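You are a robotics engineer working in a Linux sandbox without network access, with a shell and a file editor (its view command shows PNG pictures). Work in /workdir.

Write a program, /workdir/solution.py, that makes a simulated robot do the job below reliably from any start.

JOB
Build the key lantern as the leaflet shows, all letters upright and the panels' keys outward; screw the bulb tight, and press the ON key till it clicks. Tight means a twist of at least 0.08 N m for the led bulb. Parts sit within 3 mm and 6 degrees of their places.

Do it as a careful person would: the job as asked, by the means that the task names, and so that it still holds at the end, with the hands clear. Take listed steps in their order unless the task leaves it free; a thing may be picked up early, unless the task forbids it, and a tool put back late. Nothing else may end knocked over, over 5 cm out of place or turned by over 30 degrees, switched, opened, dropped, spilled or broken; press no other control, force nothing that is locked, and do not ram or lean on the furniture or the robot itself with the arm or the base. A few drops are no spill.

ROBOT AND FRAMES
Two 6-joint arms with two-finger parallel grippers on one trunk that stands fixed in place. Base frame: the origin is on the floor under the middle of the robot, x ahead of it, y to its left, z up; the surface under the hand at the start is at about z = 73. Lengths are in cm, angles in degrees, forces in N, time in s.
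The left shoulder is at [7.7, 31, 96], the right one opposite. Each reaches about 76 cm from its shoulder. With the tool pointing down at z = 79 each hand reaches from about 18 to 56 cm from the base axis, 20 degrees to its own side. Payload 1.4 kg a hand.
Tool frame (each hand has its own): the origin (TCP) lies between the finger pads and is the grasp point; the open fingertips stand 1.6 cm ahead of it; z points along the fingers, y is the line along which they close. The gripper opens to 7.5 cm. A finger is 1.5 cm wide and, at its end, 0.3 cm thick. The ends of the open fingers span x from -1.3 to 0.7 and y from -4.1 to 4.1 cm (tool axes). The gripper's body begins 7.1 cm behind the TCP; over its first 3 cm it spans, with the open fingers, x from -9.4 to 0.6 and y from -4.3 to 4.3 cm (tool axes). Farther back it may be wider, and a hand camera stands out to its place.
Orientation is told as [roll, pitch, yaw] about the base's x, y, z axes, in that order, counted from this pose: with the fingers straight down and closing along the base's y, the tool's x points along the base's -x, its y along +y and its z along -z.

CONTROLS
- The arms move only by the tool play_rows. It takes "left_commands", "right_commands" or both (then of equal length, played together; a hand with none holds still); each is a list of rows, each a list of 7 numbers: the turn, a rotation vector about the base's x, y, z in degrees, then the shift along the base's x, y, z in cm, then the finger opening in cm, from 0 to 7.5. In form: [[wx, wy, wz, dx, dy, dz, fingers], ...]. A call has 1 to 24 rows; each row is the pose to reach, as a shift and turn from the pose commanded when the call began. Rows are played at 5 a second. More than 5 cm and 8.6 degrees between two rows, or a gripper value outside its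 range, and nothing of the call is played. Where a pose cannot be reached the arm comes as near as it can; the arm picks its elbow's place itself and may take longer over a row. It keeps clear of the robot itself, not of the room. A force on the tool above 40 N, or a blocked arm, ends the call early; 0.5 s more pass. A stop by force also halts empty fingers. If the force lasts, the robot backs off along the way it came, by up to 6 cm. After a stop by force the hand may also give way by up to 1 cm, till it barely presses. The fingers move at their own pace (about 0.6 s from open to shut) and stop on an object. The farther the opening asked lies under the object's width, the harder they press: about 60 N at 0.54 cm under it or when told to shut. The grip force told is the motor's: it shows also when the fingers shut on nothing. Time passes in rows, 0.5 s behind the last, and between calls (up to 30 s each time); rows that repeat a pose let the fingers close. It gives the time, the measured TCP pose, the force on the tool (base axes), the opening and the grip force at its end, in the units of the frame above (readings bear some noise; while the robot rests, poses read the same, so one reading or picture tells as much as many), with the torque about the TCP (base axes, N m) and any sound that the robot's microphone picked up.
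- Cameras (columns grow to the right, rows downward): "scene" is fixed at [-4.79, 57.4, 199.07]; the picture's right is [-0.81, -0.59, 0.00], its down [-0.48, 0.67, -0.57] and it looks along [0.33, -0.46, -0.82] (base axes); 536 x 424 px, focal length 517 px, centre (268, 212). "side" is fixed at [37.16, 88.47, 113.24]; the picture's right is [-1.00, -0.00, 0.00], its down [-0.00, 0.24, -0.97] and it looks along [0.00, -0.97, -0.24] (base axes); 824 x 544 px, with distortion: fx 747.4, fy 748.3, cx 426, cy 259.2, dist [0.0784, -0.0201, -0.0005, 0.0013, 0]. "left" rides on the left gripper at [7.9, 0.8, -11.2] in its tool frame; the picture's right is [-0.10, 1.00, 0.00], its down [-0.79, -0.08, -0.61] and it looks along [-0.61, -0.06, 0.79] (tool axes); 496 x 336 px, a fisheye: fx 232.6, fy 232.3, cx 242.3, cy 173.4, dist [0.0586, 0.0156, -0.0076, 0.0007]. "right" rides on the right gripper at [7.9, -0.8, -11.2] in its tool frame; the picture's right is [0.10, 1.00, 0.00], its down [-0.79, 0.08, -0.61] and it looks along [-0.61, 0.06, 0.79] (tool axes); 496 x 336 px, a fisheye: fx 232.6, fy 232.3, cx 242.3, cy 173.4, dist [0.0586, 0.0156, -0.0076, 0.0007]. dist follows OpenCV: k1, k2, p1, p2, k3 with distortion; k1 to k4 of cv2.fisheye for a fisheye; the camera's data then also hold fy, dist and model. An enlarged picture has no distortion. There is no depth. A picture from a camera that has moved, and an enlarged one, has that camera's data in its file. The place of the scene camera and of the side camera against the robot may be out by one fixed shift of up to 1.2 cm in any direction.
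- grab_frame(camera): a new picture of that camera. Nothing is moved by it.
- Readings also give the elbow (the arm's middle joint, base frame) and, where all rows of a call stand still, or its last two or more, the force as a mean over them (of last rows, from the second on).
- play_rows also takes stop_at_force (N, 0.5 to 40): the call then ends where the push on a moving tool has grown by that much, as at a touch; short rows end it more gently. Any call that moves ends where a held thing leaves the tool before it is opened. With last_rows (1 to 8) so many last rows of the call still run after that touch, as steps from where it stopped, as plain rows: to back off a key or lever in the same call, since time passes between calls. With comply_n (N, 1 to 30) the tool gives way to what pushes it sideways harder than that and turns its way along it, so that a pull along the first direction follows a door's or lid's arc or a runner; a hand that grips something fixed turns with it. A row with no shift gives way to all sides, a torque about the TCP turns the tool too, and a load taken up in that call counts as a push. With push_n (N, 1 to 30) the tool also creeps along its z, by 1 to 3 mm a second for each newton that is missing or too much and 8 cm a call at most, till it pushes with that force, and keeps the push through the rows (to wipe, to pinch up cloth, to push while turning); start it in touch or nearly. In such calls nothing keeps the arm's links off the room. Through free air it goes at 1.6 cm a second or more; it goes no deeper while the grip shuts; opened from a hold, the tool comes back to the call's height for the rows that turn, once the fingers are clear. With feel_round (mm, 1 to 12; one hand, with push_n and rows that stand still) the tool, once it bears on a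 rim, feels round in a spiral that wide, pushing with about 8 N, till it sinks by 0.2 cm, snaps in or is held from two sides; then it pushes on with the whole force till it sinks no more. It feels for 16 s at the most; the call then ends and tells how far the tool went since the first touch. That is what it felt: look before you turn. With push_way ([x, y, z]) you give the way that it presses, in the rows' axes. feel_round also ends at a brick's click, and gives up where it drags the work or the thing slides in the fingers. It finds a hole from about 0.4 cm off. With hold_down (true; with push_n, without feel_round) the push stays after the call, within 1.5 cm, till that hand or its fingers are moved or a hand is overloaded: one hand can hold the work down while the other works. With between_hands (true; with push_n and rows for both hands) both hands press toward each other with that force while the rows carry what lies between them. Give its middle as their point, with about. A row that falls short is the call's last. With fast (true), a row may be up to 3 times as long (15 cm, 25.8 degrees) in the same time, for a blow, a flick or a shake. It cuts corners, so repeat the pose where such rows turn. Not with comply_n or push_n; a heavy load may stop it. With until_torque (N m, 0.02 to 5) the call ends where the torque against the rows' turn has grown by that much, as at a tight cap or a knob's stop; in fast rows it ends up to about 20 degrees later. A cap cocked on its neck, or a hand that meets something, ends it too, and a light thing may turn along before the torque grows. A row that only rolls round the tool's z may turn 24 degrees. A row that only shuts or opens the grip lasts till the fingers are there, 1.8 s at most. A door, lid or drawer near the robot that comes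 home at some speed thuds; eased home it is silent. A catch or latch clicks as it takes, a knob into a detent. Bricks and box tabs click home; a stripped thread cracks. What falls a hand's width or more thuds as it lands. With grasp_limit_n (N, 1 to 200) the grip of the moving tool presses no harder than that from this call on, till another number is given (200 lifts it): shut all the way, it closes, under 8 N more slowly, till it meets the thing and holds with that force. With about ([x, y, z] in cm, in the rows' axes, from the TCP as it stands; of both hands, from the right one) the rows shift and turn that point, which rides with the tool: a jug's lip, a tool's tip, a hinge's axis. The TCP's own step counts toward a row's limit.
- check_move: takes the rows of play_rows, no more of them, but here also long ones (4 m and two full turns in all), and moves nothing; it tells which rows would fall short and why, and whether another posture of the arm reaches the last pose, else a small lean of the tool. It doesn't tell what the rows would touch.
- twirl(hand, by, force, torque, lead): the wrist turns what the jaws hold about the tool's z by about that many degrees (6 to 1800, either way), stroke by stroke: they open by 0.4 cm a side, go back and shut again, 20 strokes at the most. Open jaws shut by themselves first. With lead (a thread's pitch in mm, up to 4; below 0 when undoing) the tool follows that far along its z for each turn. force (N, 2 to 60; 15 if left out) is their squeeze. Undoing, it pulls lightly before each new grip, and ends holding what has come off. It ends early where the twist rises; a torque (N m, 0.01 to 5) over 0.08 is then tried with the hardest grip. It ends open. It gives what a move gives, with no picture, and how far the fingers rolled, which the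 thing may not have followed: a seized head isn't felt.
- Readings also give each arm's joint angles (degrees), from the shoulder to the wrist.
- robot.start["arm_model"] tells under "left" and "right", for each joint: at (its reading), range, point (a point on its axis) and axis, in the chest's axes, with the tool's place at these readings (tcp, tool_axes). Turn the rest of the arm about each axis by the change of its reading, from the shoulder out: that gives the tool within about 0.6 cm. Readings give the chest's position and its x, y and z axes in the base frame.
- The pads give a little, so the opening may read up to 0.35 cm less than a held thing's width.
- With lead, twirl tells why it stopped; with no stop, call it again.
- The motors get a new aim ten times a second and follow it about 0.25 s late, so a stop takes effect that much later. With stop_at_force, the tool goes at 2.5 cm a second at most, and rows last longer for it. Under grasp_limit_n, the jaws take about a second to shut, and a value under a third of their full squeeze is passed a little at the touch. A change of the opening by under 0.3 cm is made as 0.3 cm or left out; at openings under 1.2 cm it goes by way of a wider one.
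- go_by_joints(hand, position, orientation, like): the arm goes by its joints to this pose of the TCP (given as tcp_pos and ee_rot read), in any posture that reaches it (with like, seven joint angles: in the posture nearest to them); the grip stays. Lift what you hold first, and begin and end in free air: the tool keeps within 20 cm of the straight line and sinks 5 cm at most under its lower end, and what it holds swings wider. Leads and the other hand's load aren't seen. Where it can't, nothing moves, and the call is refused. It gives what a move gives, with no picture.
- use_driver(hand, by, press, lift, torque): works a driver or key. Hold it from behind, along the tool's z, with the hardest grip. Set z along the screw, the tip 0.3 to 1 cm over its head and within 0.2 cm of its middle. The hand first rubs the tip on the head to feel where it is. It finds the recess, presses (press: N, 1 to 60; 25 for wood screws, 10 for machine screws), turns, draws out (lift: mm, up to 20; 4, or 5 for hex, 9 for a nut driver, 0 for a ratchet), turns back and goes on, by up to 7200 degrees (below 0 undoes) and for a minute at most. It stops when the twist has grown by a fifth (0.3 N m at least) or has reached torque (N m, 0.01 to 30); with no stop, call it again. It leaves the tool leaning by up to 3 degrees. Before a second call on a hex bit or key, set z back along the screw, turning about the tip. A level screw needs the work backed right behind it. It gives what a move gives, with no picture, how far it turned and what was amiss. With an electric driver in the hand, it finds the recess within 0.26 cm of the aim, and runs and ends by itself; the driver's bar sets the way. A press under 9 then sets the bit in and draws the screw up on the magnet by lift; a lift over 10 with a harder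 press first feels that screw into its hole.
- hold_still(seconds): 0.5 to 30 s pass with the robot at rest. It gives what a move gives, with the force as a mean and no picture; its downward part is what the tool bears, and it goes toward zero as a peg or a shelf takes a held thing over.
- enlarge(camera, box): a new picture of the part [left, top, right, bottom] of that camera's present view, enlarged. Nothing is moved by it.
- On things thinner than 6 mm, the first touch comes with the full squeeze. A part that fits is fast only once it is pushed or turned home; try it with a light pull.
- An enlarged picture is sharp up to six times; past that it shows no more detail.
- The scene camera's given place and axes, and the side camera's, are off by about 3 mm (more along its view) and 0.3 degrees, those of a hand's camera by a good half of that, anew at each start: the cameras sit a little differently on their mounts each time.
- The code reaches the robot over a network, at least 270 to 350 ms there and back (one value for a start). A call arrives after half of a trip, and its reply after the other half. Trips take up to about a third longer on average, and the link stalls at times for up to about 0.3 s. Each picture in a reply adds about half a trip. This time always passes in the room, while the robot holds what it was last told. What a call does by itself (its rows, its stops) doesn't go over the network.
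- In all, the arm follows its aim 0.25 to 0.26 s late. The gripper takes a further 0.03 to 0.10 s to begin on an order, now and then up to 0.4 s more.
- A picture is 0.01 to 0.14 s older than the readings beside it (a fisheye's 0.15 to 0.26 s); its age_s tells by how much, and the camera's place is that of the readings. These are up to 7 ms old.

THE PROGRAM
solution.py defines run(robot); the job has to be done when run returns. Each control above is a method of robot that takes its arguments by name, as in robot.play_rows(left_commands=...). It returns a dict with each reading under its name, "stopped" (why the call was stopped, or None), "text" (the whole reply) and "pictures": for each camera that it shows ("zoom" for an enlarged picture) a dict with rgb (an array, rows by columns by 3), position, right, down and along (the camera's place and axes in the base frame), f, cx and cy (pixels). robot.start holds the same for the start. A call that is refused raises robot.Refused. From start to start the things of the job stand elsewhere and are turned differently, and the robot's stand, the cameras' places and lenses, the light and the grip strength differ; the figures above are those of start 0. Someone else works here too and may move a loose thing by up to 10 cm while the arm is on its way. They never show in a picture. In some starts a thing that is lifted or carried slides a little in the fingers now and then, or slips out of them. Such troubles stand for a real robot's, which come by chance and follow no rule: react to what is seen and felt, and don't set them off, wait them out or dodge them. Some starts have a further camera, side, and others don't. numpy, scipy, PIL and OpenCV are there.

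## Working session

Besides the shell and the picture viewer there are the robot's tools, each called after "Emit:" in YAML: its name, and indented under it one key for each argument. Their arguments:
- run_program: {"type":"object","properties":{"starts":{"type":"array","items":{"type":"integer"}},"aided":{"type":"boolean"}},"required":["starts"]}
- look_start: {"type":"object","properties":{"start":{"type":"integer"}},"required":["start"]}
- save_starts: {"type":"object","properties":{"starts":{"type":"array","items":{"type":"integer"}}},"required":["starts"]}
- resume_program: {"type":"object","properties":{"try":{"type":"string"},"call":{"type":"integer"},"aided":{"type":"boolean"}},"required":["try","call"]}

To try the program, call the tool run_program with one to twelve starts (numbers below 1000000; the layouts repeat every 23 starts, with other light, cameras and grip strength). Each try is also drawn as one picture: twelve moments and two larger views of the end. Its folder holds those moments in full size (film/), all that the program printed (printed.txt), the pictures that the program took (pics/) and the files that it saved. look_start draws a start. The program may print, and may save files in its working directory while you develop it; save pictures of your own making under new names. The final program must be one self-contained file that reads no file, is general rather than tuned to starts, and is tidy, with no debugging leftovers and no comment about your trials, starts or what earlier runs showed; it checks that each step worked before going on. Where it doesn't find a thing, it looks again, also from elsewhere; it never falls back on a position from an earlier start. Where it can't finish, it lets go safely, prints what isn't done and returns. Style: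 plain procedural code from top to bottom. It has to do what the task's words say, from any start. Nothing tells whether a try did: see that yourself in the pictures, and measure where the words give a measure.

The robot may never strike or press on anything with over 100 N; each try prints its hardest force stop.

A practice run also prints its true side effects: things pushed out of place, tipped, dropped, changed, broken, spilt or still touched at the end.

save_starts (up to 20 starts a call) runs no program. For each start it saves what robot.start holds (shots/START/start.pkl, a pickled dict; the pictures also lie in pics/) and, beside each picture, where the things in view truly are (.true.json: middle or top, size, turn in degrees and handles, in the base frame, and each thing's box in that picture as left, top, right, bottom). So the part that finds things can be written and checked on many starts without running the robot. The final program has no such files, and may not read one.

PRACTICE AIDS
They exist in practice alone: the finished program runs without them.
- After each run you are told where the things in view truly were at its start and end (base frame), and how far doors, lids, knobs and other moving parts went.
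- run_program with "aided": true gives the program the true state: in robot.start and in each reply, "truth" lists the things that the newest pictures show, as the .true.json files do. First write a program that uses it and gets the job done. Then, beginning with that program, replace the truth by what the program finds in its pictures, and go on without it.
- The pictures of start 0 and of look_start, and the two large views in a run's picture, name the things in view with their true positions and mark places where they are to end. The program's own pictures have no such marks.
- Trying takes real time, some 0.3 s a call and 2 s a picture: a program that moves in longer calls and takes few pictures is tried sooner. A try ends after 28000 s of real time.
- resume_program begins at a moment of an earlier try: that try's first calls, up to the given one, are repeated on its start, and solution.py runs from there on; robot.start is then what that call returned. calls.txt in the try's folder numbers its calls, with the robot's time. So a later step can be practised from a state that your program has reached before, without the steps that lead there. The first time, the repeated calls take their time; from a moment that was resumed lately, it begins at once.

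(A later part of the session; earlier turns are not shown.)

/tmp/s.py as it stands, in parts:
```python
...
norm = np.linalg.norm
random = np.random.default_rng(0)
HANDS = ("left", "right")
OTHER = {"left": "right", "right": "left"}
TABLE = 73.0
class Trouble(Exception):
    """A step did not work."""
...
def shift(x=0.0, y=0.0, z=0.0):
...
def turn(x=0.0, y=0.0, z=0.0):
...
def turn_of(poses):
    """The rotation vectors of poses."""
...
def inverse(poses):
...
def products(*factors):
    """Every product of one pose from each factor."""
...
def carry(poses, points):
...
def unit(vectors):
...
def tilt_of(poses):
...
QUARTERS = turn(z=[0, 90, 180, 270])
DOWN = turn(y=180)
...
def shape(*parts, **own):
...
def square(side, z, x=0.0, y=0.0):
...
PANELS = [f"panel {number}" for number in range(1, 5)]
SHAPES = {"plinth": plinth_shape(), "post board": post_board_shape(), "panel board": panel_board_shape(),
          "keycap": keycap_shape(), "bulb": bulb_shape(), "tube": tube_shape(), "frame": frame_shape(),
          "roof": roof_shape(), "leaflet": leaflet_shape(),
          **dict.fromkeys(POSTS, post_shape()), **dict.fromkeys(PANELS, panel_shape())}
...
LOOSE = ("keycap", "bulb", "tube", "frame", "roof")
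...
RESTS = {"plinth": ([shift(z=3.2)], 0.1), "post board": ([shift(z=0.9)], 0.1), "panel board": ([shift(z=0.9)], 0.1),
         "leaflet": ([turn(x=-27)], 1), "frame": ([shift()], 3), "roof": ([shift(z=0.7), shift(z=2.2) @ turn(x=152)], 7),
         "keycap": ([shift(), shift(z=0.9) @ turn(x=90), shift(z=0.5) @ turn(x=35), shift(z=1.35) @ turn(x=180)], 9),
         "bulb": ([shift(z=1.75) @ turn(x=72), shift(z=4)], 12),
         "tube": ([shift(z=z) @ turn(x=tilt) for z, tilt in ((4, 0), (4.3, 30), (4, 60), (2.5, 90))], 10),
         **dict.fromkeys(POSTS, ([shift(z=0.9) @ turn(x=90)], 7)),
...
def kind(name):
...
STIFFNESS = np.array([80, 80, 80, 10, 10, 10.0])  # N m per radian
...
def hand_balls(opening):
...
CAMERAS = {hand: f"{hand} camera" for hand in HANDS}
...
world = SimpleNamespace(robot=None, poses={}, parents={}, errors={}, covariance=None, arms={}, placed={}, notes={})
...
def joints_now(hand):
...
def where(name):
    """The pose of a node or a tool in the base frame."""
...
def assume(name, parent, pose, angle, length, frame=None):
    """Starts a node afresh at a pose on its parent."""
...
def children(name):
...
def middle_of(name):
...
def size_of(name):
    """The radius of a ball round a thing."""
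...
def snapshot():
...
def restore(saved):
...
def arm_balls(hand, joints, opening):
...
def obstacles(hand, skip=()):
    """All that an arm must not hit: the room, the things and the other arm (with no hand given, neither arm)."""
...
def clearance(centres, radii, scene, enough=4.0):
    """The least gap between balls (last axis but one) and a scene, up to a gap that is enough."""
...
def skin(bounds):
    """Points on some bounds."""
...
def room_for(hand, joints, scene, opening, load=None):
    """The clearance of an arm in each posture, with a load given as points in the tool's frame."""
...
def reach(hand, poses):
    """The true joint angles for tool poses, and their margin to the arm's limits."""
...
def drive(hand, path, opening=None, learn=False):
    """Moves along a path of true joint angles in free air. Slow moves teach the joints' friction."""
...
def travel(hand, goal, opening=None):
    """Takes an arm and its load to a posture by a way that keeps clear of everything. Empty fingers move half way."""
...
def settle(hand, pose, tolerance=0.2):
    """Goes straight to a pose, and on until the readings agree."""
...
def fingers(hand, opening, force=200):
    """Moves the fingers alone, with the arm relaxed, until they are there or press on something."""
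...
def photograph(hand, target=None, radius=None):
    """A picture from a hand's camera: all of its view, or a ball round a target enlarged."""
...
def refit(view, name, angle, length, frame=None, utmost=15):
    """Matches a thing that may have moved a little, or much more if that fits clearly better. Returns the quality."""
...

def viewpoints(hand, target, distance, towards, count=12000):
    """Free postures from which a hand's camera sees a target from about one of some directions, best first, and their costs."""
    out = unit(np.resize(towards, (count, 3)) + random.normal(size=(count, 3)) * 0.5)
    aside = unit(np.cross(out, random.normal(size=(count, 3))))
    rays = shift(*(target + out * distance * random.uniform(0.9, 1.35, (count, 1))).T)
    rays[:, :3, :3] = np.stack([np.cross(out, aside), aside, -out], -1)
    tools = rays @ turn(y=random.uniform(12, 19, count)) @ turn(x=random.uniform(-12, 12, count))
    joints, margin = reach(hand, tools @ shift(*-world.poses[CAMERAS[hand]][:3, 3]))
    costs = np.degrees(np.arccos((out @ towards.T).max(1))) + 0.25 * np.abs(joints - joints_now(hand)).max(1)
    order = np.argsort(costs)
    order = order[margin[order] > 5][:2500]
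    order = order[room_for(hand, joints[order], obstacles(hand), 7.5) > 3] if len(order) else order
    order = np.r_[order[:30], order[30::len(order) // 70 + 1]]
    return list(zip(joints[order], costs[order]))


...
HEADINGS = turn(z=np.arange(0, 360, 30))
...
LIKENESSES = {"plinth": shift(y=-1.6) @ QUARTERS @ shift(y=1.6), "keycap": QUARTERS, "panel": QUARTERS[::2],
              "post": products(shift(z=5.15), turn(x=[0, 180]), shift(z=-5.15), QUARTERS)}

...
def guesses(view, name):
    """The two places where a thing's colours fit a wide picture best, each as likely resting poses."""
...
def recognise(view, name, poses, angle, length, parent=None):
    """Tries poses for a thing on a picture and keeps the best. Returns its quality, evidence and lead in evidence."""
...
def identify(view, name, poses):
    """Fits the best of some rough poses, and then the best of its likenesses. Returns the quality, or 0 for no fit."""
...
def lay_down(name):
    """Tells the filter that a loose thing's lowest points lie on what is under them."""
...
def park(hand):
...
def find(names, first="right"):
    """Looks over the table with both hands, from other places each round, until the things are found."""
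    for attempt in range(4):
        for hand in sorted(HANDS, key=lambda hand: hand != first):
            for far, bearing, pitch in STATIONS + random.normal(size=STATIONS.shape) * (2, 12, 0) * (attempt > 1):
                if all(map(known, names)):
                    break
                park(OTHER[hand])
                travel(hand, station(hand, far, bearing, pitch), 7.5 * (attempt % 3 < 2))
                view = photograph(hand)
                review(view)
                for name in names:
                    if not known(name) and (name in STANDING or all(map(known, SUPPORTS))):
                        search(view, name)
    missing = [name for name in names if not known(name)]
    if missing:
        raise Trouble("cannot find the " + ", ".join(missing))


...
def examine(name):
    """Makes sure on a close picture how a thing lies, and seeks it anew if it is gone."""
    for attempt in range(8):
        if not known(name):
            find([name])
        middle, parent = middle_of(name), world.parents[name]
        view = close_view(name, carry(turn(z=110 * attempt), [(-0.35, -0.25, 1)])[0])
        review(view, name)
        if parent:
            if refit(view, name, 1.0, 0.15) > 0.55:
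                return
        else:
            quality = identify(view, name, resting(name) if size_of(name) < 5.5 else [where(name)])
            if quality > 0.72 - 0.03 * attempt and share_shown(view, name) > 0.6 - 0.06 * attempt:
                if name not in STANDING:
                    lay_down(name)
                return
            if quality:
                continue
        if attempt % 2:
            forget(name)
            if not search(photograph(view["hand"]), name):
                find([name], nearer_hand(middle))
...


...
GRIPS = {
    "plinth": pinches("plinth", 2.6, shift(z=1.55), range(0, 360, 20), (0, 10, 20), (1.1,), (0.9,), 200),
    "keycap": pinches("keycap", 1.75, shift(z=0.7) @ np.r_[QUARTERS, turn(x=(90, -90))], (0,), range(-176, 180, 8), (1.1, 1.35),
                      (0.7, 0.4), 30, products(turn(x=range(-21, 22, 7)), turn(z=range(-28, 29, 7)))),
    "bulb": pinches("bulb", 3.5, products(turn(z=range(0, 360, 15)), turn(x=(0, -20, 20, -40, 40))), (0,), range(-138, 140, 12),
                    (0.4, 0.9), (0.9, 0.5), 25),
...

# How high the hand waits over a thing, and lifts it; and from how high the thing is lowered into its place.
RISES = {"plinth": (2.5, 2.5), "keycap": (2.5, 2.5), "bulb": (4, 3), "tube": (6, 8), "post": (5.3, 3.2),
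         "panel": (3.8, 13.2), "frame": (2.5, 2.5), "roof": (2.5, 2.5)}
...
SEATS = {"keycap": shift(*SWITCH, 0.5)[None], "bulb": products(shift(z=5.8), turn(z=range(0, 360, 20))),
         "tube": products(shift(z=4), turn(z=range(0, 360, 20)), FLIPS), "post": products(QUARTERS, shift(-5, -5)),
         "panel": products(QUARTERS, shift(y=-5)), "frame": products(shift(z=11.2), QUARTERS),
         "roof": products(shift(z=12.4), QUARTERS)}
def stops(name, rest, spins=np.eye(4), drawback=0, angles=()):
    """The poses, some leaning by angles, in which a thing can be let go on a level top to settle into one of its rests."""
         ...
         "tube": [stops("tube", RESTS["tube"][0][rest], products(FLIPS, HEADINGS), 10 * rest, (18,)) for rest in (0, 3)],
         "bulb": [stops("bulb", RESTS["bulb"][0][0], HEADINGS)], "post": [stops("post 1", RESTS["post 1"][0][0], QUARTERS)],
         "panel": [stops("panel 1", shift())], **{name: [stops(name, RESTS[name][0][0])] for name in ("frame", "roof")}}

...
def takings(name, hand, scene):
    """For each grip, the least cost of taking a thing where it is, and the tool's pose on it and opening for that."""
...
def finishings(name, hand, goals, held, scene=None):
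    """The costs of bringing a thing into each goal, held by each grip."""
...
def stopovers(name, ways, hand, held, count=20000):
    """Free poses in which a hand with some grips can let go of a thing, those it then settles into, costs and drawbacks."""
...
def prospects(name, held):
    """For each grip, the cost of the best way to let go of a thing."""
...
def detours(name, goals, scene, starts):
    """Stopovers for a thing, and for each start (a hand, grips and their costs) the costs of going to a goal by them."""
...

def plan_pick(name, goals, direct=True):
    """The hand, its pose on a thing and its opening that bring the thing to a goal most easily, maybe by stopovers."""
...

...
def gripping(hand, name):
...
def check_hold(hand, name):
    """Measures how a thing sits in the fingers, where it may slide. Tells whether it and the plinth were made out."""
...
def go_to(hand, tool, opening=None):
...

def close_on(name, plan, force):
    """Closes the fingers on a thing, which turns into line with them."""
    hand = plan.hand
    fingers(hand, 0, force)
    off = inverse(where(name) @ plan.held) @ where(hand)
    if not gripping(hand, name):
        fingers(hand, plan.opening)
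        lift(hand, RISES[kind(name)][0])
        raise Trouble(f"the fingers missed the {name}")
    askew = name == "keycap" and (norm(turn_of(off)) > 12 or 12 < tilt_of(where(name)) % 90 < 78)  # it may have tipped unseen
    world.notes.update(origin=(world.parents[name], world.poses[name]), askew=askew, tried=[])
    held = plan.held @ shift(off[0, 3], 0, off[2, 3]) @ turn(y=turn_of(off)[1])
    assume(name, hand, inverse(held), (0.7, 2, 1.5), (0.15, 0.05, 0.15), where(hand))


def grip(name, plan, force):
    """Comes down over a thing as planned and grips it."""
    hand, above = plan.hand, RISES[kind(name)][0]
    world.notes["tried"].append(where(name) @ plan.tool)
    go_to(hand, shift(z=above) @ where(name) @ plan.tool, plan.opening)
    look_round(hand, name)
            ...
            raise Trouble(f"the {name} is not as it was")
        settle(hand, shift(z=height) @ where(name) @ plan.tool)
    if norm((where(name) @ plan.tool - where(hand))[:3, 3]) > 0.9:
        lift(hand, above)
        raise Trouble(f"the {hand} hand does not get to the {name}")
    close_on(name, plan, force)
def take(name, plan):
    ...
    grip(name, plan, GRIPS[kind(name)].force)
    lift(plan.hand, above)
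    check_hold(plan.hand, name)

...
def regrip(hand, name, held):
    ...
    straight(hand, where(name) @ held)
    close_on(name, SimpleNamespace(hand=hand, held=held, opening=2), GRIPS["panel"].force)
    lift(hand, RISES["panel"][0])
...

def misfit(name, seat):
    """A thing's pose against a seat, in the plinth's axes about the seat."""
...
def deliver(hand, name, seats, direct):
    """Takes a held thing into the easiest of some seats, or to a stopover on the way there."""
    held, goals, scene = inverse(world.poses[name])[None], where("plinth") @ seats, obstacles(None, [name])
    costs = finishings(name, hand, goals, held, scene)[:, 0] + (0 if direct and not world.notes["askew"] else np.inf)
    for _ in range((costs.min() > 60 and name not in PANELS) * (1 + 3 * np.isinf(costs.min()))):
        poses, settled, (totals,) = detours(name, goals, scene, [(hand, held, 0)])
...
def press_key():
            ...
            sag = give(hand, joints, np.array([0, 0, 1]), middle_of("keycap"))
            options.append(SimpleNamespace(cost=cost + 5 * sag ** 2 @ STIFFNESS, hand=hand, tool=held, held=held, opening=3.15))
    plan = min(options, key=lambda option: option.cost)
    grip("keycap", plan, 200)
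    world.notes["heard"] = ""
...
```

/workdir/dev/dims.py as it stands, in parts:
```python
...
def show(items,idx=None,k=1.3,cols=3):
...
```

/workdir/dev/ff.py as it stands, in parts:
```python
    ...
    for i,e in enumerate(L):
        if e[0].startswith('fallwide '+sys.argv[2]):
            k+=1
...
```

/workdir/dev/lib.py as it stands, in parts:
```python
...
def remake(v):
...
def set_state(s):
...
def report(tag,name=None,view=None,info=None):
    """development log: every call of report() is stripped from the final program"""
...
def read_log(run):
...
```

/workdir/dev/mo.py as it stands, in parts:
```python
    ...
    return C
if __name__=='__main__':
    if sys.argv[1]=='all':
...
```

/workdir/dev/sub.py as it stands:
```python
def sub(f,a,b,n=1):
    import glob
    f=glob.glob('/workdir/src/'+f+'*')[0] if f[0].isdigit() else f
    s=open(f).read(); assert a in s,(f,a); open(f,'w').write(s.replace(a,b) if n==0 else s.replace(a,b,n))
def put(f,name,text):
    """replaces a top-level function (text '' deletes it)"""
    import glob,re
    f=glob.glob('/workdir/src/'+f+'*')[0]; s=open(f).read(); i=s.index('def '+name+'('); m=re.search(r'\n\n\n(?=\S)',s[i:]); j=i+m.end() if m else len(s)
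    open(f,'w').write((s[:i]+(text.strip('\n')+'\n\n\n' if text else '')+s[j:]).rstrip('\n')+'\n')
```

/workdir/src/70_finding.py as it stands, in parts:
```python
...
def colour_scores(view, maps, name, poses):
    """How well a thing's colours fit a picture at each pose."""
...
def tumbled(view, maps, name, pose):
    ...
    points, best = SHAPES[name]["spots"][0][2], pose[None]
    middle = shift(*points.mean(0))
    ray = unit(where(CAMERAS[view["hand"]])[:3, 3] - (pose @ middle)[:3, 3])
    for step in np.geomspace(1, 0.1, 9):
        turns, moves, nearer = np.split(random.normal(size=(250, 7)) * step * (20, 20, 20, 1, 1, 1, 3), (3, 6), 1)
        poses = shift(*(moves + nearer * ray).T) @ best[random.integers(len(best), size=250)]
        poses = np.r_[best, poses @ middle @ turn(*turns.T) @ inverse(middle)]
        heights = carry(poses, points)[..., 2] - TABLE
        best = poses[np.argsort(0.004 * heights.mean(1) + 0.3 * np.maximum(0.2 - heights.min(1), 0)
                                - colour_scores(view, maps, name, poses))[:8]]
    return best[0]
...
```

View /workdir/m.png

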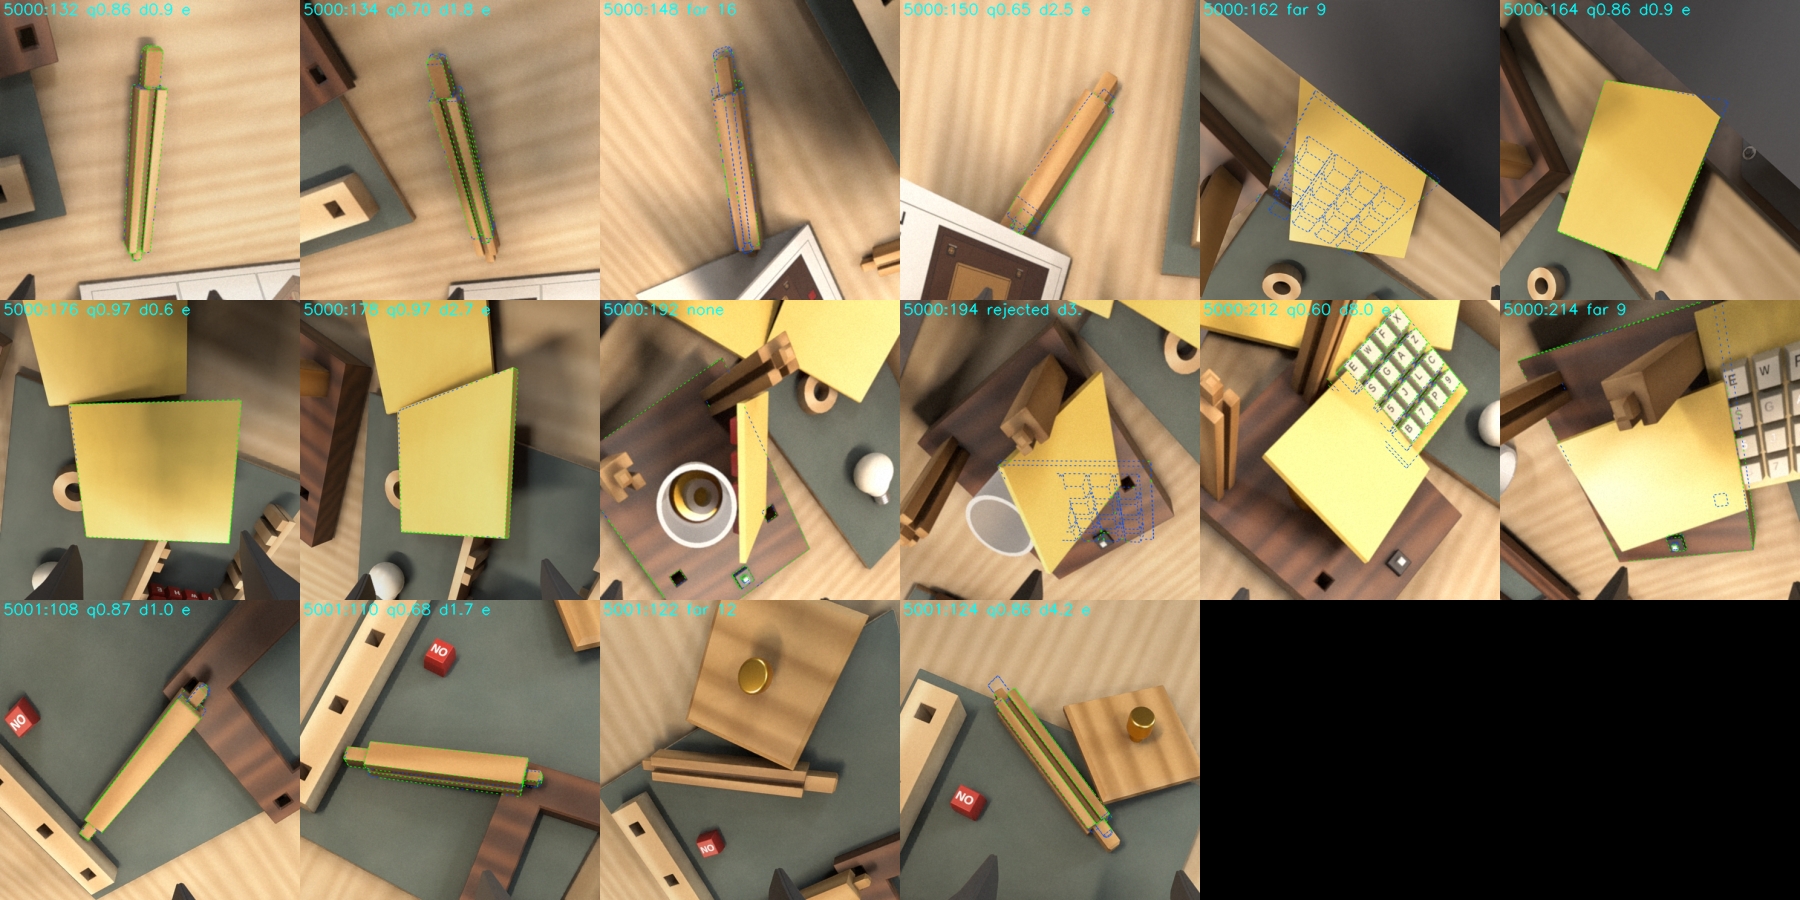

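```bash
cd /workdir/dev; cat > /tmp/e.py <<'E'
from sub import *
sub('70','''"post": products(shift(z=5.15), turn(x=[0, 180]), shift(z=-5.15), QUARTERS)}''','''"post": products(shift(z=5.6), turn(x=[0, 180]), shift(z=-5.6), QUARTERS)}''')
sub('70','''    middle = shift(*points.mean(0))
    ray = unit(''','''    middle, angles = shift(*points.mean(0)), (20, 20, 20) if name in PANELS else (5, 5, 0)
    ray = unit(''')
sub('70','step * (20, 20, 20, 1, 1, 1, 3), (3, 6), 1)','step * (*angles, 1, 1, 1, 3), (3, 6), 1)')
sub('70','''        heights = carry(poses, points)[..., 2] - TABLE
        best = poses[np.argsort(0.004 * heights.mean(1) + 0.3 * np.maximum(0.2 - heights.min(1), 0)
                                - colour_scores(view, maps, name, poses))[:8]]''','''        heights = carry(poses, points)[..., 2] - TABLE
        unlikely = heights.max(1) / (20 * angles[0]) + 0.3 * np.maximum(0.2 - heights.min(1), 0)
        best = poses[np.argsort(unlikely - colour_scores(view, maps, name, poses))[:8]]''')
sub('70','''            if refit(view, name, 1.0, 0.15) > 0.55:
''','''            if refit(view, name, 1.0, 0.15) > 0.55 and norm(middle_of(name) - middle) < 0.6:
''')

# ---- planning
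sub('80','''# How high the hand waits''','''

def rescues(points, tilts, depths, leans, offsets, openings):
    """Grips for a fallen thing, with the fingertips a depth past some points.

    The open hand may lean about a point's x axis and stand off to one side. The thing turns into line as it is taken.
    """
    poses = products(QUARTERS[::2], turn(y=tilts), DOWN)
    tips = carry(poses, [(0.7, 0, 1.6), (-0.5, 0, 1.6), (-1.3, 0, 0.7)])[..., 2].min(1)
    poses = products(shift(z=-np.asarray(depths)), shift(z=-tips) @ poses)
    costs = 0.5 * np.abs(leans)[:, None] + 0.25 * tilt_of(poses @ DOWN) + np.repeat(25 * (depths[0] - np.array(depths)), 2 * len(tilts))
    tools = products(points, turn(x=leans) @ shift(y=offsets), poses)
    return SimpleNamespace(tools=tools, poses=products(points, turn(x=0 * leans), poses), costs=np.resize(costs, len(tools)),
                           openings=np.resize(np.repeat(openings, len(poses)), len(tools)))


LEANS = np.array([0, 10, -10, 17, -17, 24, -24, 31, -31])
SCOOPS = np.clip(-LEANS / 7, -3.15, 3.15)  # the lower finger then goes just under a panel's edge, and raises it
RESCUES = {"post": rescues(products(shift(z=np.arange(1.2, 11, 1.45)), QUARTERS, turn(y=90)), range(-45, 46, 15), (0.8, 0.45, 0.15),
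                           LEANS, 0, 3.2 + np.abs(LEANS) / 40),
           "panel": rescues(np.concatenate([shift(z=5.5) @ turn(y=side) @ shift(np.linspace(-3.4, 3.4, 5), 0, half)
                                            for side, half in ((0, 5.5), (90, 4.55), (180, 5.5), (270, 4.55))]),
                            range(-40, 41, 20), (0.85,), LEANS, SCOOPS, np.maximum(2 * np.abs(SCOOPS) + 1.2, 2))}

# How high the hand waits''')
sub('80','''"bulb": [stops("bulb", RESTS["bulb"][0][0], HEADINGS)], "post": [stops("post 1", RESTS["post 1"][0][0], QUARTERS)],
         "panel": [stops("panel 1", shift())], **{name: [stops(name, RESTS[name][0][0])] for name in ("frame", "roof")}}''',
'''"bulb": [stops("bulb", RESTS["bulb"][0][0], HEADINGS)], "panel": [stops("panel 1", shift())],
         **{name: [stops(name, RESTS[name][0][0])] for name in ("frame", "roof")}}''')
put('80','efforts','''
def backed(tools, distance, along):
    """Tool poses moved back along their fingers, or else up."""
    return tools @ shift(z=-distance) if along else shift(z=distance) @ tools


def efforts(hand, tools, rise, opening=None, scene=None, along=False):
    """How hard it is for an arm to have its tool at each pose and a rise above it, or behind it along the fingers."""
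    costs = np.full(tools.shape[:-2], np.inf)
    likely = tools[..., 2, 2] < 0.4 if along else (tools[..., 2, 2] < -0.05) & (np.abs(tools[..., 2, 1]) < 0.56)
    tools = tools[likely]
    (low, margin), (high, other) = reach(hand, tools), reach(hand, backed(tools, rise, along))
    margin = np.minimum(margin, other)
    found = np.where(margin > 2, 50 * np.exp(-np.abs(margin) / 7) + 0.15 * tilt_of(tools @ DOWN), np.inf)
    for joints in (low, high) if scene else ():
        possible = np.isfinite(found)
        if possible.any():
            centres, radii = arm_balls(hand, joints[possible], opening)
            room = clearance(centres, radii * 1.12, scene, 1.5)
            found[possible] += np.where(room > 0.05, 25 * np.exp(-np.abs(room) / 0.4), np.inf)
    costs[likely] = found + 20 * np.abs(tools[:, 2, 1]) * (not along)
    return costs
''')
put('80','plan_pick','''
def taking(hand, tool, held, opening, askew=False, along=False):
    """A plan: the tool's pose on a thing before and after the fingers shut, and whether it comes along the fingers.

    A thing that is taken askew needs another grip before it goes into its seat.
    """
    return SimpleNamespace(hand=hand, tool=tool, held=held, opening=opening, askew=askew, along=along)


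def failures(tools):
    """A cost for tool poses like those that have just been tried in vain."""
    return sum(20 * (norm((tools - tried)[..., :3, :3], axis=(-2, -1)) < 0.4) for tried in world.notes["tried"])


def plan_rescue(name, goals):
    """How to take a post or panel that lies anyhow, if may be with the hand that is to pass it to the finishing one."""
    grips, scene, costs = RESCUES[kind(name)], obstacles(None, [name]), []
    tools = where(name) @ grips.tools
    raising = tools[:, 2, 3] > (where(name) @ grips.poses)[:, 2, 3] - 0.4
    for hand in HANDS:
        onward = min(finishings(name, OTHER[hand], goals, GRIPS[kind(name)].poses, scene).min(), 60)
        effort = np.full(len(tools), np.inf)
        for opening in np.unique(grips.openings):
            some = raising & (grips.openings == opening)
            effort[some] = efforts(hand, shift(z=0.2) @ tools[some], 4, opening, scene, True)
        costs.append(effort + efforts(hand, shift(z=1) @ tools, 5, along=True) / 2 + grips.costs + failures(tools) + onward / 4)
    if not np.isfinite(np.min(costs)):
        raise Trouble(f"no hand can get at the {name}")
    side, best = np.unravel_index(np.argmin(costs), np.shape(costs))
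    report("rescue", name, None, (HANDS[side], round(np.min(costs)), round(grips.costs[best]), round(tilt_of(tools[best] @ DOWN)), grips.openings[best], grips.poses[best, :3, 3]))
    return taking(HANDS[side], grips.tools[best], grips.poses[best], grips.openings[best], True, True)


def plan_pick(name, goals, direct=True):
    """How to take a thing so as to bring it to a goal most easily, maybe by stopovers."""
    scene, held = obstacles(None, [name]), GRIPS[kind(name)].poses
    costs, tools, openings = map(np.array, zip(*[takings(name, hand, scene) for hand in HANDS]))
    costs += failures(where(name) @ tools)
    totals = np.full(costs.shape, np.inf)
    for side, hand in enumerate(HANDS * direct):
        some = np.argsort(costs[side] + finishings(name, hand, goals, held).min(0))[:200]
        totals[side, some] = costs[side, some] + finishings(name, hand, goals, held[some], scene).min(0)
    if totals.min() > 70 and np.isfinite(costs).any() and name in LOOSE:
        ranks = costs + np.minimum(prospects(name, held), 500) + random.uniform(0, 60, costs.shape)
        able = [np.argsort(row)[:min(np.isfinite(row).sum(), 50)] for row in ranks]
        starts = [(hand, held[able[side]], costs[side, able[side]]) for side, hand in enumerate(HANDS)]
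        for side, table in enumerate(detours(name, goals, scene, starts)[2]):
            totals[side, able[side]] = np.minimum(totals[side, able[side]], table.min(0, initial=np.inf))
    if name in RACKED and (world.parents[name] is None or np.isinf(totals.min())):
        return plan_rescue(name, goals)
    if np.isinf(totals.min()):
        raise Trouble(f"no way to bring the {name} to its place")
    side, best = np.unravel_index(totals.argmin(), totals.shape)
    report("plan", name, None, (HANDS[side], round(totals.min()), round(costs[side, best]), round(tilt_of(where(name) @ tools[side, best] @ DOWN))))
    leaning = norm(turn_of(inverse(held[best]) @ tools[side, best])) > 12 or 12 < tilt_of(where(name)) % 90 < 78
    return taking(HANDS[side], tools[side, best], held[best], openings[side, best], name == "keycap" and leaning)


def meeting(hand, name, tools, costs, opening):
    """Where a hand should hold a thing in the air for the other to come to one of some poses on it, and to which."""
    other, scene, held = OTHER[hand], obstacles(None, [name]), inverse(world.poses[name])
    back = np.array([(0, 0, 0), (0, 0, -2), (0, 0, -4.5)])
    balls, others = hand_balls(3), hand_balls(opening)
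    spaces = norm(carry(held @ shift(*back.T), balls[:, :3]).reshape(-1, 1, 3) - carry(tools, others[:, :3])[:, None], axis=-1)
    spaces = (spaces - np.tile(balls[:, 3], len(back))[:, None] - others[:, 3]).min((1, 2))
    costs = costs + np.where(spaces > 1, 60 * np.exp(-np.abs(spaces) / 1.5), np.inf)
    some = np.argsort(costs)[:200]
    poses = shift(*random.uniform((28, -18, 90), (48, 18, 106), (8000, 3)).T) @ turn(*Rotation.random(8000, random).as_rotvec(True).T)
    poses = poses @ shift(z=-5.5)
    first = efforts(hand, poses @ held, 5, along=True)
    first[clearance(carry(poses, skin(SHAPES[name]["bounds"])), 0.0, scene) < 3.5] = np.inf
    poses = poses[np.argsort(first + random.uniform(0, 15, len(first)))[:300]]
    totals = efforts(hand, poses @ held, 5, 3, scene, True)[:, None] + efforts(other, poses[:, None] @ tools[some], 5, along=True)
    rows, columns = np.unravel_index(np.argsort(totals + costs[some], None)[:400], totals.shape)
    poses, some = poses[rows], some[columns]
    totals = efforts(hand, poses @ held, 5, 3, scene, True) + efforts(other, poses @ tools[some], 5, opening, scene, True) + costs[some]
    (giving, sizes), (getting, radii) = (arm_balls(each, reach(each, poses @ grip)[0], 3) for each, grip in ((hand, held), (other, tools[some])))
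    apart = norm(giving[:, sizes > 2, None] - getting[:, None, radii > 2], axis=-1) - sizes[sizes > 2, None] - radii[radii > 2]
    totals += np.where(apart.min((1, 2)) > 3, 0, np.inf)
    report("meeting", name, None, [totals.min(), costs[some[totals.argmin()]], spaces[some[totals.argmin()]], *(poses[totals.argmin()] @ shift(z=5.5))[:3, 3]])
    if np.isinf(totals.min()):
        raise Trouble(f"the hands cannot meet at the {name}")
    return poses[totals.argmin()] @ held, some[totals.argmin()]
''')

# ---- motion
put('50','lift','''
def backed(tools, distance, along):
    """Tool poses moved back along their fingers, or else up."""
    return tools @ shift(z=-distance) if along else shift(z=distance) @ tools


def lift(hand, height, along=False):
    """Raises the tool, or draws it back along its fingers, as straight as the joints' limits allow."""
    shares = np.linspace(0, 1, 3 + int(height))[1:]
    drive(hand, reach(hand, backed(where(hand), height * (1 - (1 - shares) ** 1.4), along))[0])
''')
put('80','backed','')

# ---- skills
sub('90','''    park(OTHER[hand])
    travel(hand, joints, opening)''','''    if not children(OTHER[hand]):
        park(OTHER[hand])
    travel(hand, joints, opening)''')
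put('90','close_on','''
def close_on(name, plan, force):
    """Closes the fingers on a thing, which turns into line with them."""
    hand = plan.hand
    fingers(hand, 0, force)
    off = inverse(where(name) @ plan.tool) @ where(hand)
    report("closed", name, None, [world.arms[hand].width, *off[:3, 3], *turn_of(off)])
    if not gripping(hand, name):
        fingers(hand, plan.opening)
        lift(hand, RISES[kind(name)][0], plan.along)
        raise Trouble(f"the fingers missed the {name}")
    if world.parents[name] not in HANDS:
        world.notes["origin"] = world.parents[name], world.poses[name]
    world.notes.update(askew=plan.askew, tried=[])
    held = plan.held @ shift(off[0, 3], 0, off[2, 3]) @ turn(y=turn_of(off)[1])
    assume(name, hand, inverse(held), (0.7, 2, 1.5), (0.15, 0.05, 0.15), where(hand))
''')
sub('90','''    """Comes down over a thing as planned and grips it."""''','''    """Comes to a thing as planned and grips it."""''')
sub('90','go_to(hand, shift(z=above) @ where(name) @ plan.tool, plan.opening)','go_to(hand, backed(where(name) @ plan.tool, above, plan.along), plan.opening)')
sub('90','settle(hand, shift(z=height) @ where(name) @ plan.tool)','settle(hand, backed(where(name) @ plan.tool, height, plan.along))')
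sub('90','''        lift(hand, above)
        raise Trouble(f"the {hand} hand does not get''','''        lift(hand, above, plan.along)
        raise Trouble(f"the {hand} hand does not get''')
sub('90','''    lift(plan.hand, above)
    check_hold''','''    lift(plan.hand, above + 2 * plan.along)
    check_hold''')
sub('90','SimpleNamespace(hand=hand, held=held, opening=2)','taking(hand, held, held, 2)')
sub('90','''options.append(SimpleNamespace(cost=cost + 5 * sag ** 2 @ STIFFNESS, hand=hand, tool=held, held=held, opening=3.15))
    plan = min(options, key=lambda option: option.cost)
    report("press", None, None, (plan.hand, round(plan.cost), round(tilt_of(plan.tool @ DOWN))))''','''options.append((cost + 5 * sag ** 2 @ STIFFNESS, taking(hand, held, held, 3.15)))
    plan = min(options, key=lambda option: option[0])[1]
    report("press", None, None, (plan.hand, round(tilt_of(plan.tool @ DOWN))))''')
sub('90','''def misfit(name, seat):''','''def show(hand, name):
    """Holds a post or panel before the other hand's camera, until it is clear which way round it is."""
    other, sides = OTHER[hand], [(0, -1, 0)] if name in PANELS else square(1.4, 0)
    for _ in range(4):
        tools = camera_tools(other, (0, 0, 5.5), 24, np.array(sides), 0.25, 300)
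        blocked = unit(tools[:, :3, 3] - (0, 0, 5.5)) @ inverse(world.poses[name])[:3, 2] < -0.3
        tool, best = meeting(hand, name, tools, np.where(blocked, np.inf, 0), 7.5)
        go_to(hand, tool)
        go_to(other, where(name) @ tools[best], 7.5)
        view, saved = photograph(other, middle_of(name), size_of(name) + 3), snapshot()
        quality, evidence, lead = recognise(view, name, where(name) @ LIKENESSES[kind(name)], 4, 0.4, hand)
        report("show", name, view, [quality, evidence, lead])
        if quality < 0.55:
            restore(saved)
        elif lead > 4:
            return
    raise Trouble(f"cannot make out how the {name} is held")


def hand_over(hand, name, goals):
    """Passes a post or panel to the other hand, in a grip that takes it to a goal, or else in one to pass it back."""
    other, grips, spares = OTHER[hand], GRIPS[kind(name)], RESCUES[kind(name)]
    show(hand, name)
    straight_on = np.flatnonzero(norm(spares.tools - spares.poses, axis=(1, 2)) < 0.01)
    held, opening = np.r_[grips.poses, spares.poses[straight_on]], grips.width + 2.2
    costs = grips.costs + finishings(name, other, goals, grips.poses, obstacles(None, [name])).min(0)
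    tool, best = meeting(hand, name, held, np.r_[costs, 120 + spares.costs[straight_on]], opening)
    go_to(hand, tool)
    check_hold(hand, name)
    grip(name, taking(other, held[best], held[best], opening, best >= len(costs), True), grips.force)
    fingers(hand, opening)
    lift(hand, 4.5, True)
    park(hand)
    check_hold(other, name)


def misfit(name, seat):''')
sub('90','''    for _ in range((costs.min() > 60 and name not in PANELS) * (1 + 3 * np.isinf(costs.min()))):''','''    if name in RACKED and np.isinf(costs.min()):
        return hand_over(hand, name, goals)
    for _ in range((costs.min() > 60 and name in LOOSE) * (1 + 3 * np.isinf(costs.min()))):''')
sub('90','''or to a stopover on the way there."""
    held, goals''','''or on the way there to a stopover or the other hand."""
    held, goals''')

# ---- vision
put('60','viewpoints','''
def camera_tools(hand, target, distance, towards, spread, count):
    """Random tool poses from which a hand's camera sees a target from about one of some directions."""
    out = unit(np.resize(towards, (count, 3)) + random.normal(size=(count, 3)) * spread)
    aside = unit(np.cross(out, random.normal(size=(count, 3))))
    rays = shift(*(target + out * distance * random.uniform(0.9, 1.35, (count, 1))).T)
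    rays[:, :3, :3] = np.stack([np.cross(out, aside), aside, -out], -1)
    tools = rays @ turn(y=random.uniform(12, 19, count)) @ turn(x=random.uniform(-12, 12, count))
    return tools @ shift(*-world.poses[CAMERAS[hand]][:3, 3])


def viewpoints(hand, target, distance, towards):
    """Free postures from which a hand's camera sees a target from about one of some directions, best first, and their costs."""
    tools = camera_tools(hand, target, distance, towards, 0.5, 12000)
    out = unit((tools @ world.poses[CAMERAS[hand]])[:, :3, 3] - target)
    joints, margin = reach(hand, tools)
    costs = np.degrees(np.arccos((out @ towards.T).max(1))) + 0.25 * np.abs(joints - joints_now(hand)).max(1)
    order = np.argsort(costs)
    order = order[margin[order] > 5][:2500]
    order = order[room_for(hand, joints[order], obstacles(hand), 7.5) > 3] if len(order) else order
    order = np.r_[order[:30], order[30::len(order) // 70 + 1]]
    return list(zip(joints[order], costs[order]))
''')
sub('90','''        blocked = unit(tools[:, :3, 3] - (0, 0, 5.5)) @ inverse(world.poses[name])[:3, 2] < -0.3
''','''        eyes = (tools @ world.poses[CAMERAS[other]])[:, :3, 3]
        blocked = unit(eyes - (0, 0, 5.5)) @ inverse(world.poses[name])[:3, 2] < -0.3
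''')
E
PYTHONPATH=. python3 /tmp/e.py; python3 build.py /tmp/s.py; python3 ff.py 042 post
cat > rs.py <<'E'
from lib import *
import lib,glob
# rs.py RUN:idx:name ... : offline rescue and hand-over planning from a logged state
def rep(tag,name=None,view=None,info=None): print('   ',tag,np.array(info) if isinstance(info,list) else info)
def put_arm(h,tool): world.arms[h].read=reach(h,tool)[0]-world.errors[h][:6]
def chain(n):
    free=[s for s in SEATS[kind(n)] if not any(np.allclose(s,p) for p in world.placed.values())]
    goals=where('plinth')@np.array(free)[[random.integers(len(free))]]; t=time.time()
    p=plan_rescue(n,goals); h=p.hand; assume(n,h,inverse(p.held),1,.1)
    for k in range(3):
        o=OTHER[h]; sides=[(0,-1,0)] if n in PANELS else square(1.4,0)
        tools=camera_tools(o,(0,0,5.5),24,np.array(sides),.25,300); eyes=(tools@world.poses[CAMERAS[o]])[:,:3,3]
        meeting(h,n,tools,np.where(unit(eyes-(0,0,5.5))@inverse(world.poses[n])[:3,2]<-.3,np.inf,0),7.5)
        grips,spares=GRIPS[kind(n)],RESCUES[kind(n)]; so=np.flatnonzero(norm(spares.tools-spares.poses,axis=(1,2))<.01); held=np.r_[grips.poses,spares.poses[so]]
        costs=grips.costs+finishings(n,o,goals,grips.poses,obstacles(None,[n])).min(0)
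        tool,best=meeting(h,n,held,np.r_[costs,120+spares.costs[so]],grips.width+2.2); print('    best finish %.0f'%costs.min(),'grip',held[best,:3,3],round(tilt_of(held[best]@DOWN)))
        h=o; assume(n,h,inverse(held[best]),1,.1)
        if best<len(costs): break
    print('    %.1fs'%(time.time()-t))
if __name__=='__main__':
  for a in sys.argv[1:]:
    r,i,n=a.split(':'); L=read_log(r); e=L[int(i)]; set_state(e[2]); print(a)
    if e[0].startswith('fallwide'):
        lib.report=lambda *a,**k:None
        for poses in guesses(remake(e[1]),n):
            if identify(remake(L[int(i)+1][1]),n,poses): lay_down(n); break
    lib.report=rep
    try: chain(n)
    except Trouble as t: print('   ',t)
E
python3 rs.py "042_start5000:132:post 3" "042_start5000:148:post 4" "042_start5000:164:panel 1" "042_start5000:176:panel 2" "042_start5001:108:post 3" "042_start5001:124:post 4" "040_start315:358:panel 4"; grep -n "panel 2" ../runs/039_start269/log.txt | tail -4
```

```text
unused in show {'evidence'}
undefined set() lines 2388 long 18
5000 132 post 3 1 q0.82 d0.7 err [ 1.16  0.01 -0.04] tilt 88/90 0.4s 0.7s
5000 134 post 3 2 q0.82 d0.7 err [ 0.01 -0.01 -0.01] tilt 90/90 0.4s 0.6s
5000 148 post 4 2 q0.77 d1.4 err [ 0.81  0.94 -1.77] tilt 96/90 0.4s 0.7s
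5000 150 post 4 1 q0.72 d0.7 err [ 0.44 -0.91 -1.77] tilt 95/90 0.4s 0.7s
5001 108 post 3 1 q0.87 d1.7 err [ 0.29 -0.11 -0.05] tilt 84/83 0.4s 0.6s
5001 110 post 3 2 q0.88 d2.1 err [ 0.23 -0.42 -0.3 ] tilt 86/83 0.4s 0.5s
5001 122 post 4 2 q0.80 d0.8 err [ 0.25 -0.23 -0.07] tilt 90/90 0.4s 0.7s
5001 124 post 4 2 q0.84 d1.0 err [ 0.26 -0.33 -0.05] tilt 90/90 0.4s 0.6s
042_start5000:132:post 3
    rescue ('right', 21, 8, 2, np.float64(3.625), array([0. , 0.8, 9.9]))
    meeting [14.55  0.11  9.43 46.42 -2.85 95.93]
    meeting [161.02 133.69   3.41  29.49   2.35 105.13]
    best finish 8 grip [-0.   -0.84  1.2 ] 120
    meeting [16.63  0.17  8.84 35.57  0.45 95.24]
    meeting [23.89  2.8   5.91 42.25  6.18 95.85]
    best finish 2 grip [ 0.  0. 10.] 0
    3.6s
042_start5000:148:post 4
    no hand can get at the post 4
042_start5000:164:panel 1
    rescue ('left', 59, 21, 55, np.float64(7.5), array([ 3.4 ,  0.  , -0.89]))
    meeting [18.79  0.02 11.72 40.31  9.27 98.1 ]
    meeting [ 59.52  31.9    9.36  39.03 -14.93 100.03]
    best finish 7 grip [-0.51 -0.   10.24] 55
    0.8s
042_start5000:176:panel 2
    rescue ('left', 28, 10, 58, np.float64(4.057142857142857), array([-3.4 ,  0.  , 11.82]))
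    meeting [21.34  0.03 11.55 45.5  -4.59 90.52]
    meeting [141.24 120.37   7.64  42.05   2.48  92.5 ]
    best finish 6 grip [5.3 0.  5.5] 90
    meeting [14.38  0.1   9.59 44.74 -1.61 91.39]
    meeting [53.71 36.49  3.68 42.21 15.75 97.61]
    best finish 13 grip [ 0.1  -0.   10.49] 10
    1.6s
042_start5001:108:post 3
    rescue ('right', 11, 4, 12, np.float64(3.2), array([-0.93,  0.  ,  8.45]))
    meeting [17.55  0.37  7.63 45.17  3.13 91.21]
    meeting [149.6  133.33   2.26  36.22   6.69  96.12]
    best finish 2 grip [-0.  -0.8  1.2] 90
    meeting [16.01  0.11  9.5  36.73  0.93 92.13]
    meeting [23.55  5.51  6.65 35.66 -8.32 96.98]
    best finish 5 grip [ 0.09 -0.    9.99] 18
    3.2s
042_start5001:124:post 4
    rescue ('right', 26, 8, 30, np.float64(3.2), array([0.  , 0.94, 9.9 ]))
    meeting [15.47  0.43  7.4  34.14 -2.2  93.69]
    meeting [148.13 129.77   2.72  34.6   -3.25  96.14]
    best finish 4 grip [0.8 0.  4.1] 90
    meeting [15.26  0.85  6.39 28.01 14.63 92.95]
    meeting [33.6  12.11  3.85 42.62  8.64 92.78]
    best finish 7 grip [0.   0.18 9.94] 36
    3.0s
040_start315:358:panel 4
    rescue ('right', 38, 16, 52, np.float64(7.5), array([-5.3,  0. ,  2.1]))
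    meeting [21.44  0.13  9.26 29.56 -9.13 95.76]
    meeting [38.11 23.32  3.19 47.24 12.15 93.28]
    best finish 9 grip [-0.25  0.   10.44] 25
    0.9s
357:356 c588 t=1182 identify panel 2 [ 0.92 28.82  0.  ]
358:357 c588 t=1182 TROUBLE panel 2 no way to bring the panel 2 to its place
360:359 c592 t=1190 identify panel 2 [ 0.93 29.3   0.  ]
361:360 c592 t=1190 TROUBLE panel 2 no way to bring the panel 2 to its place
```

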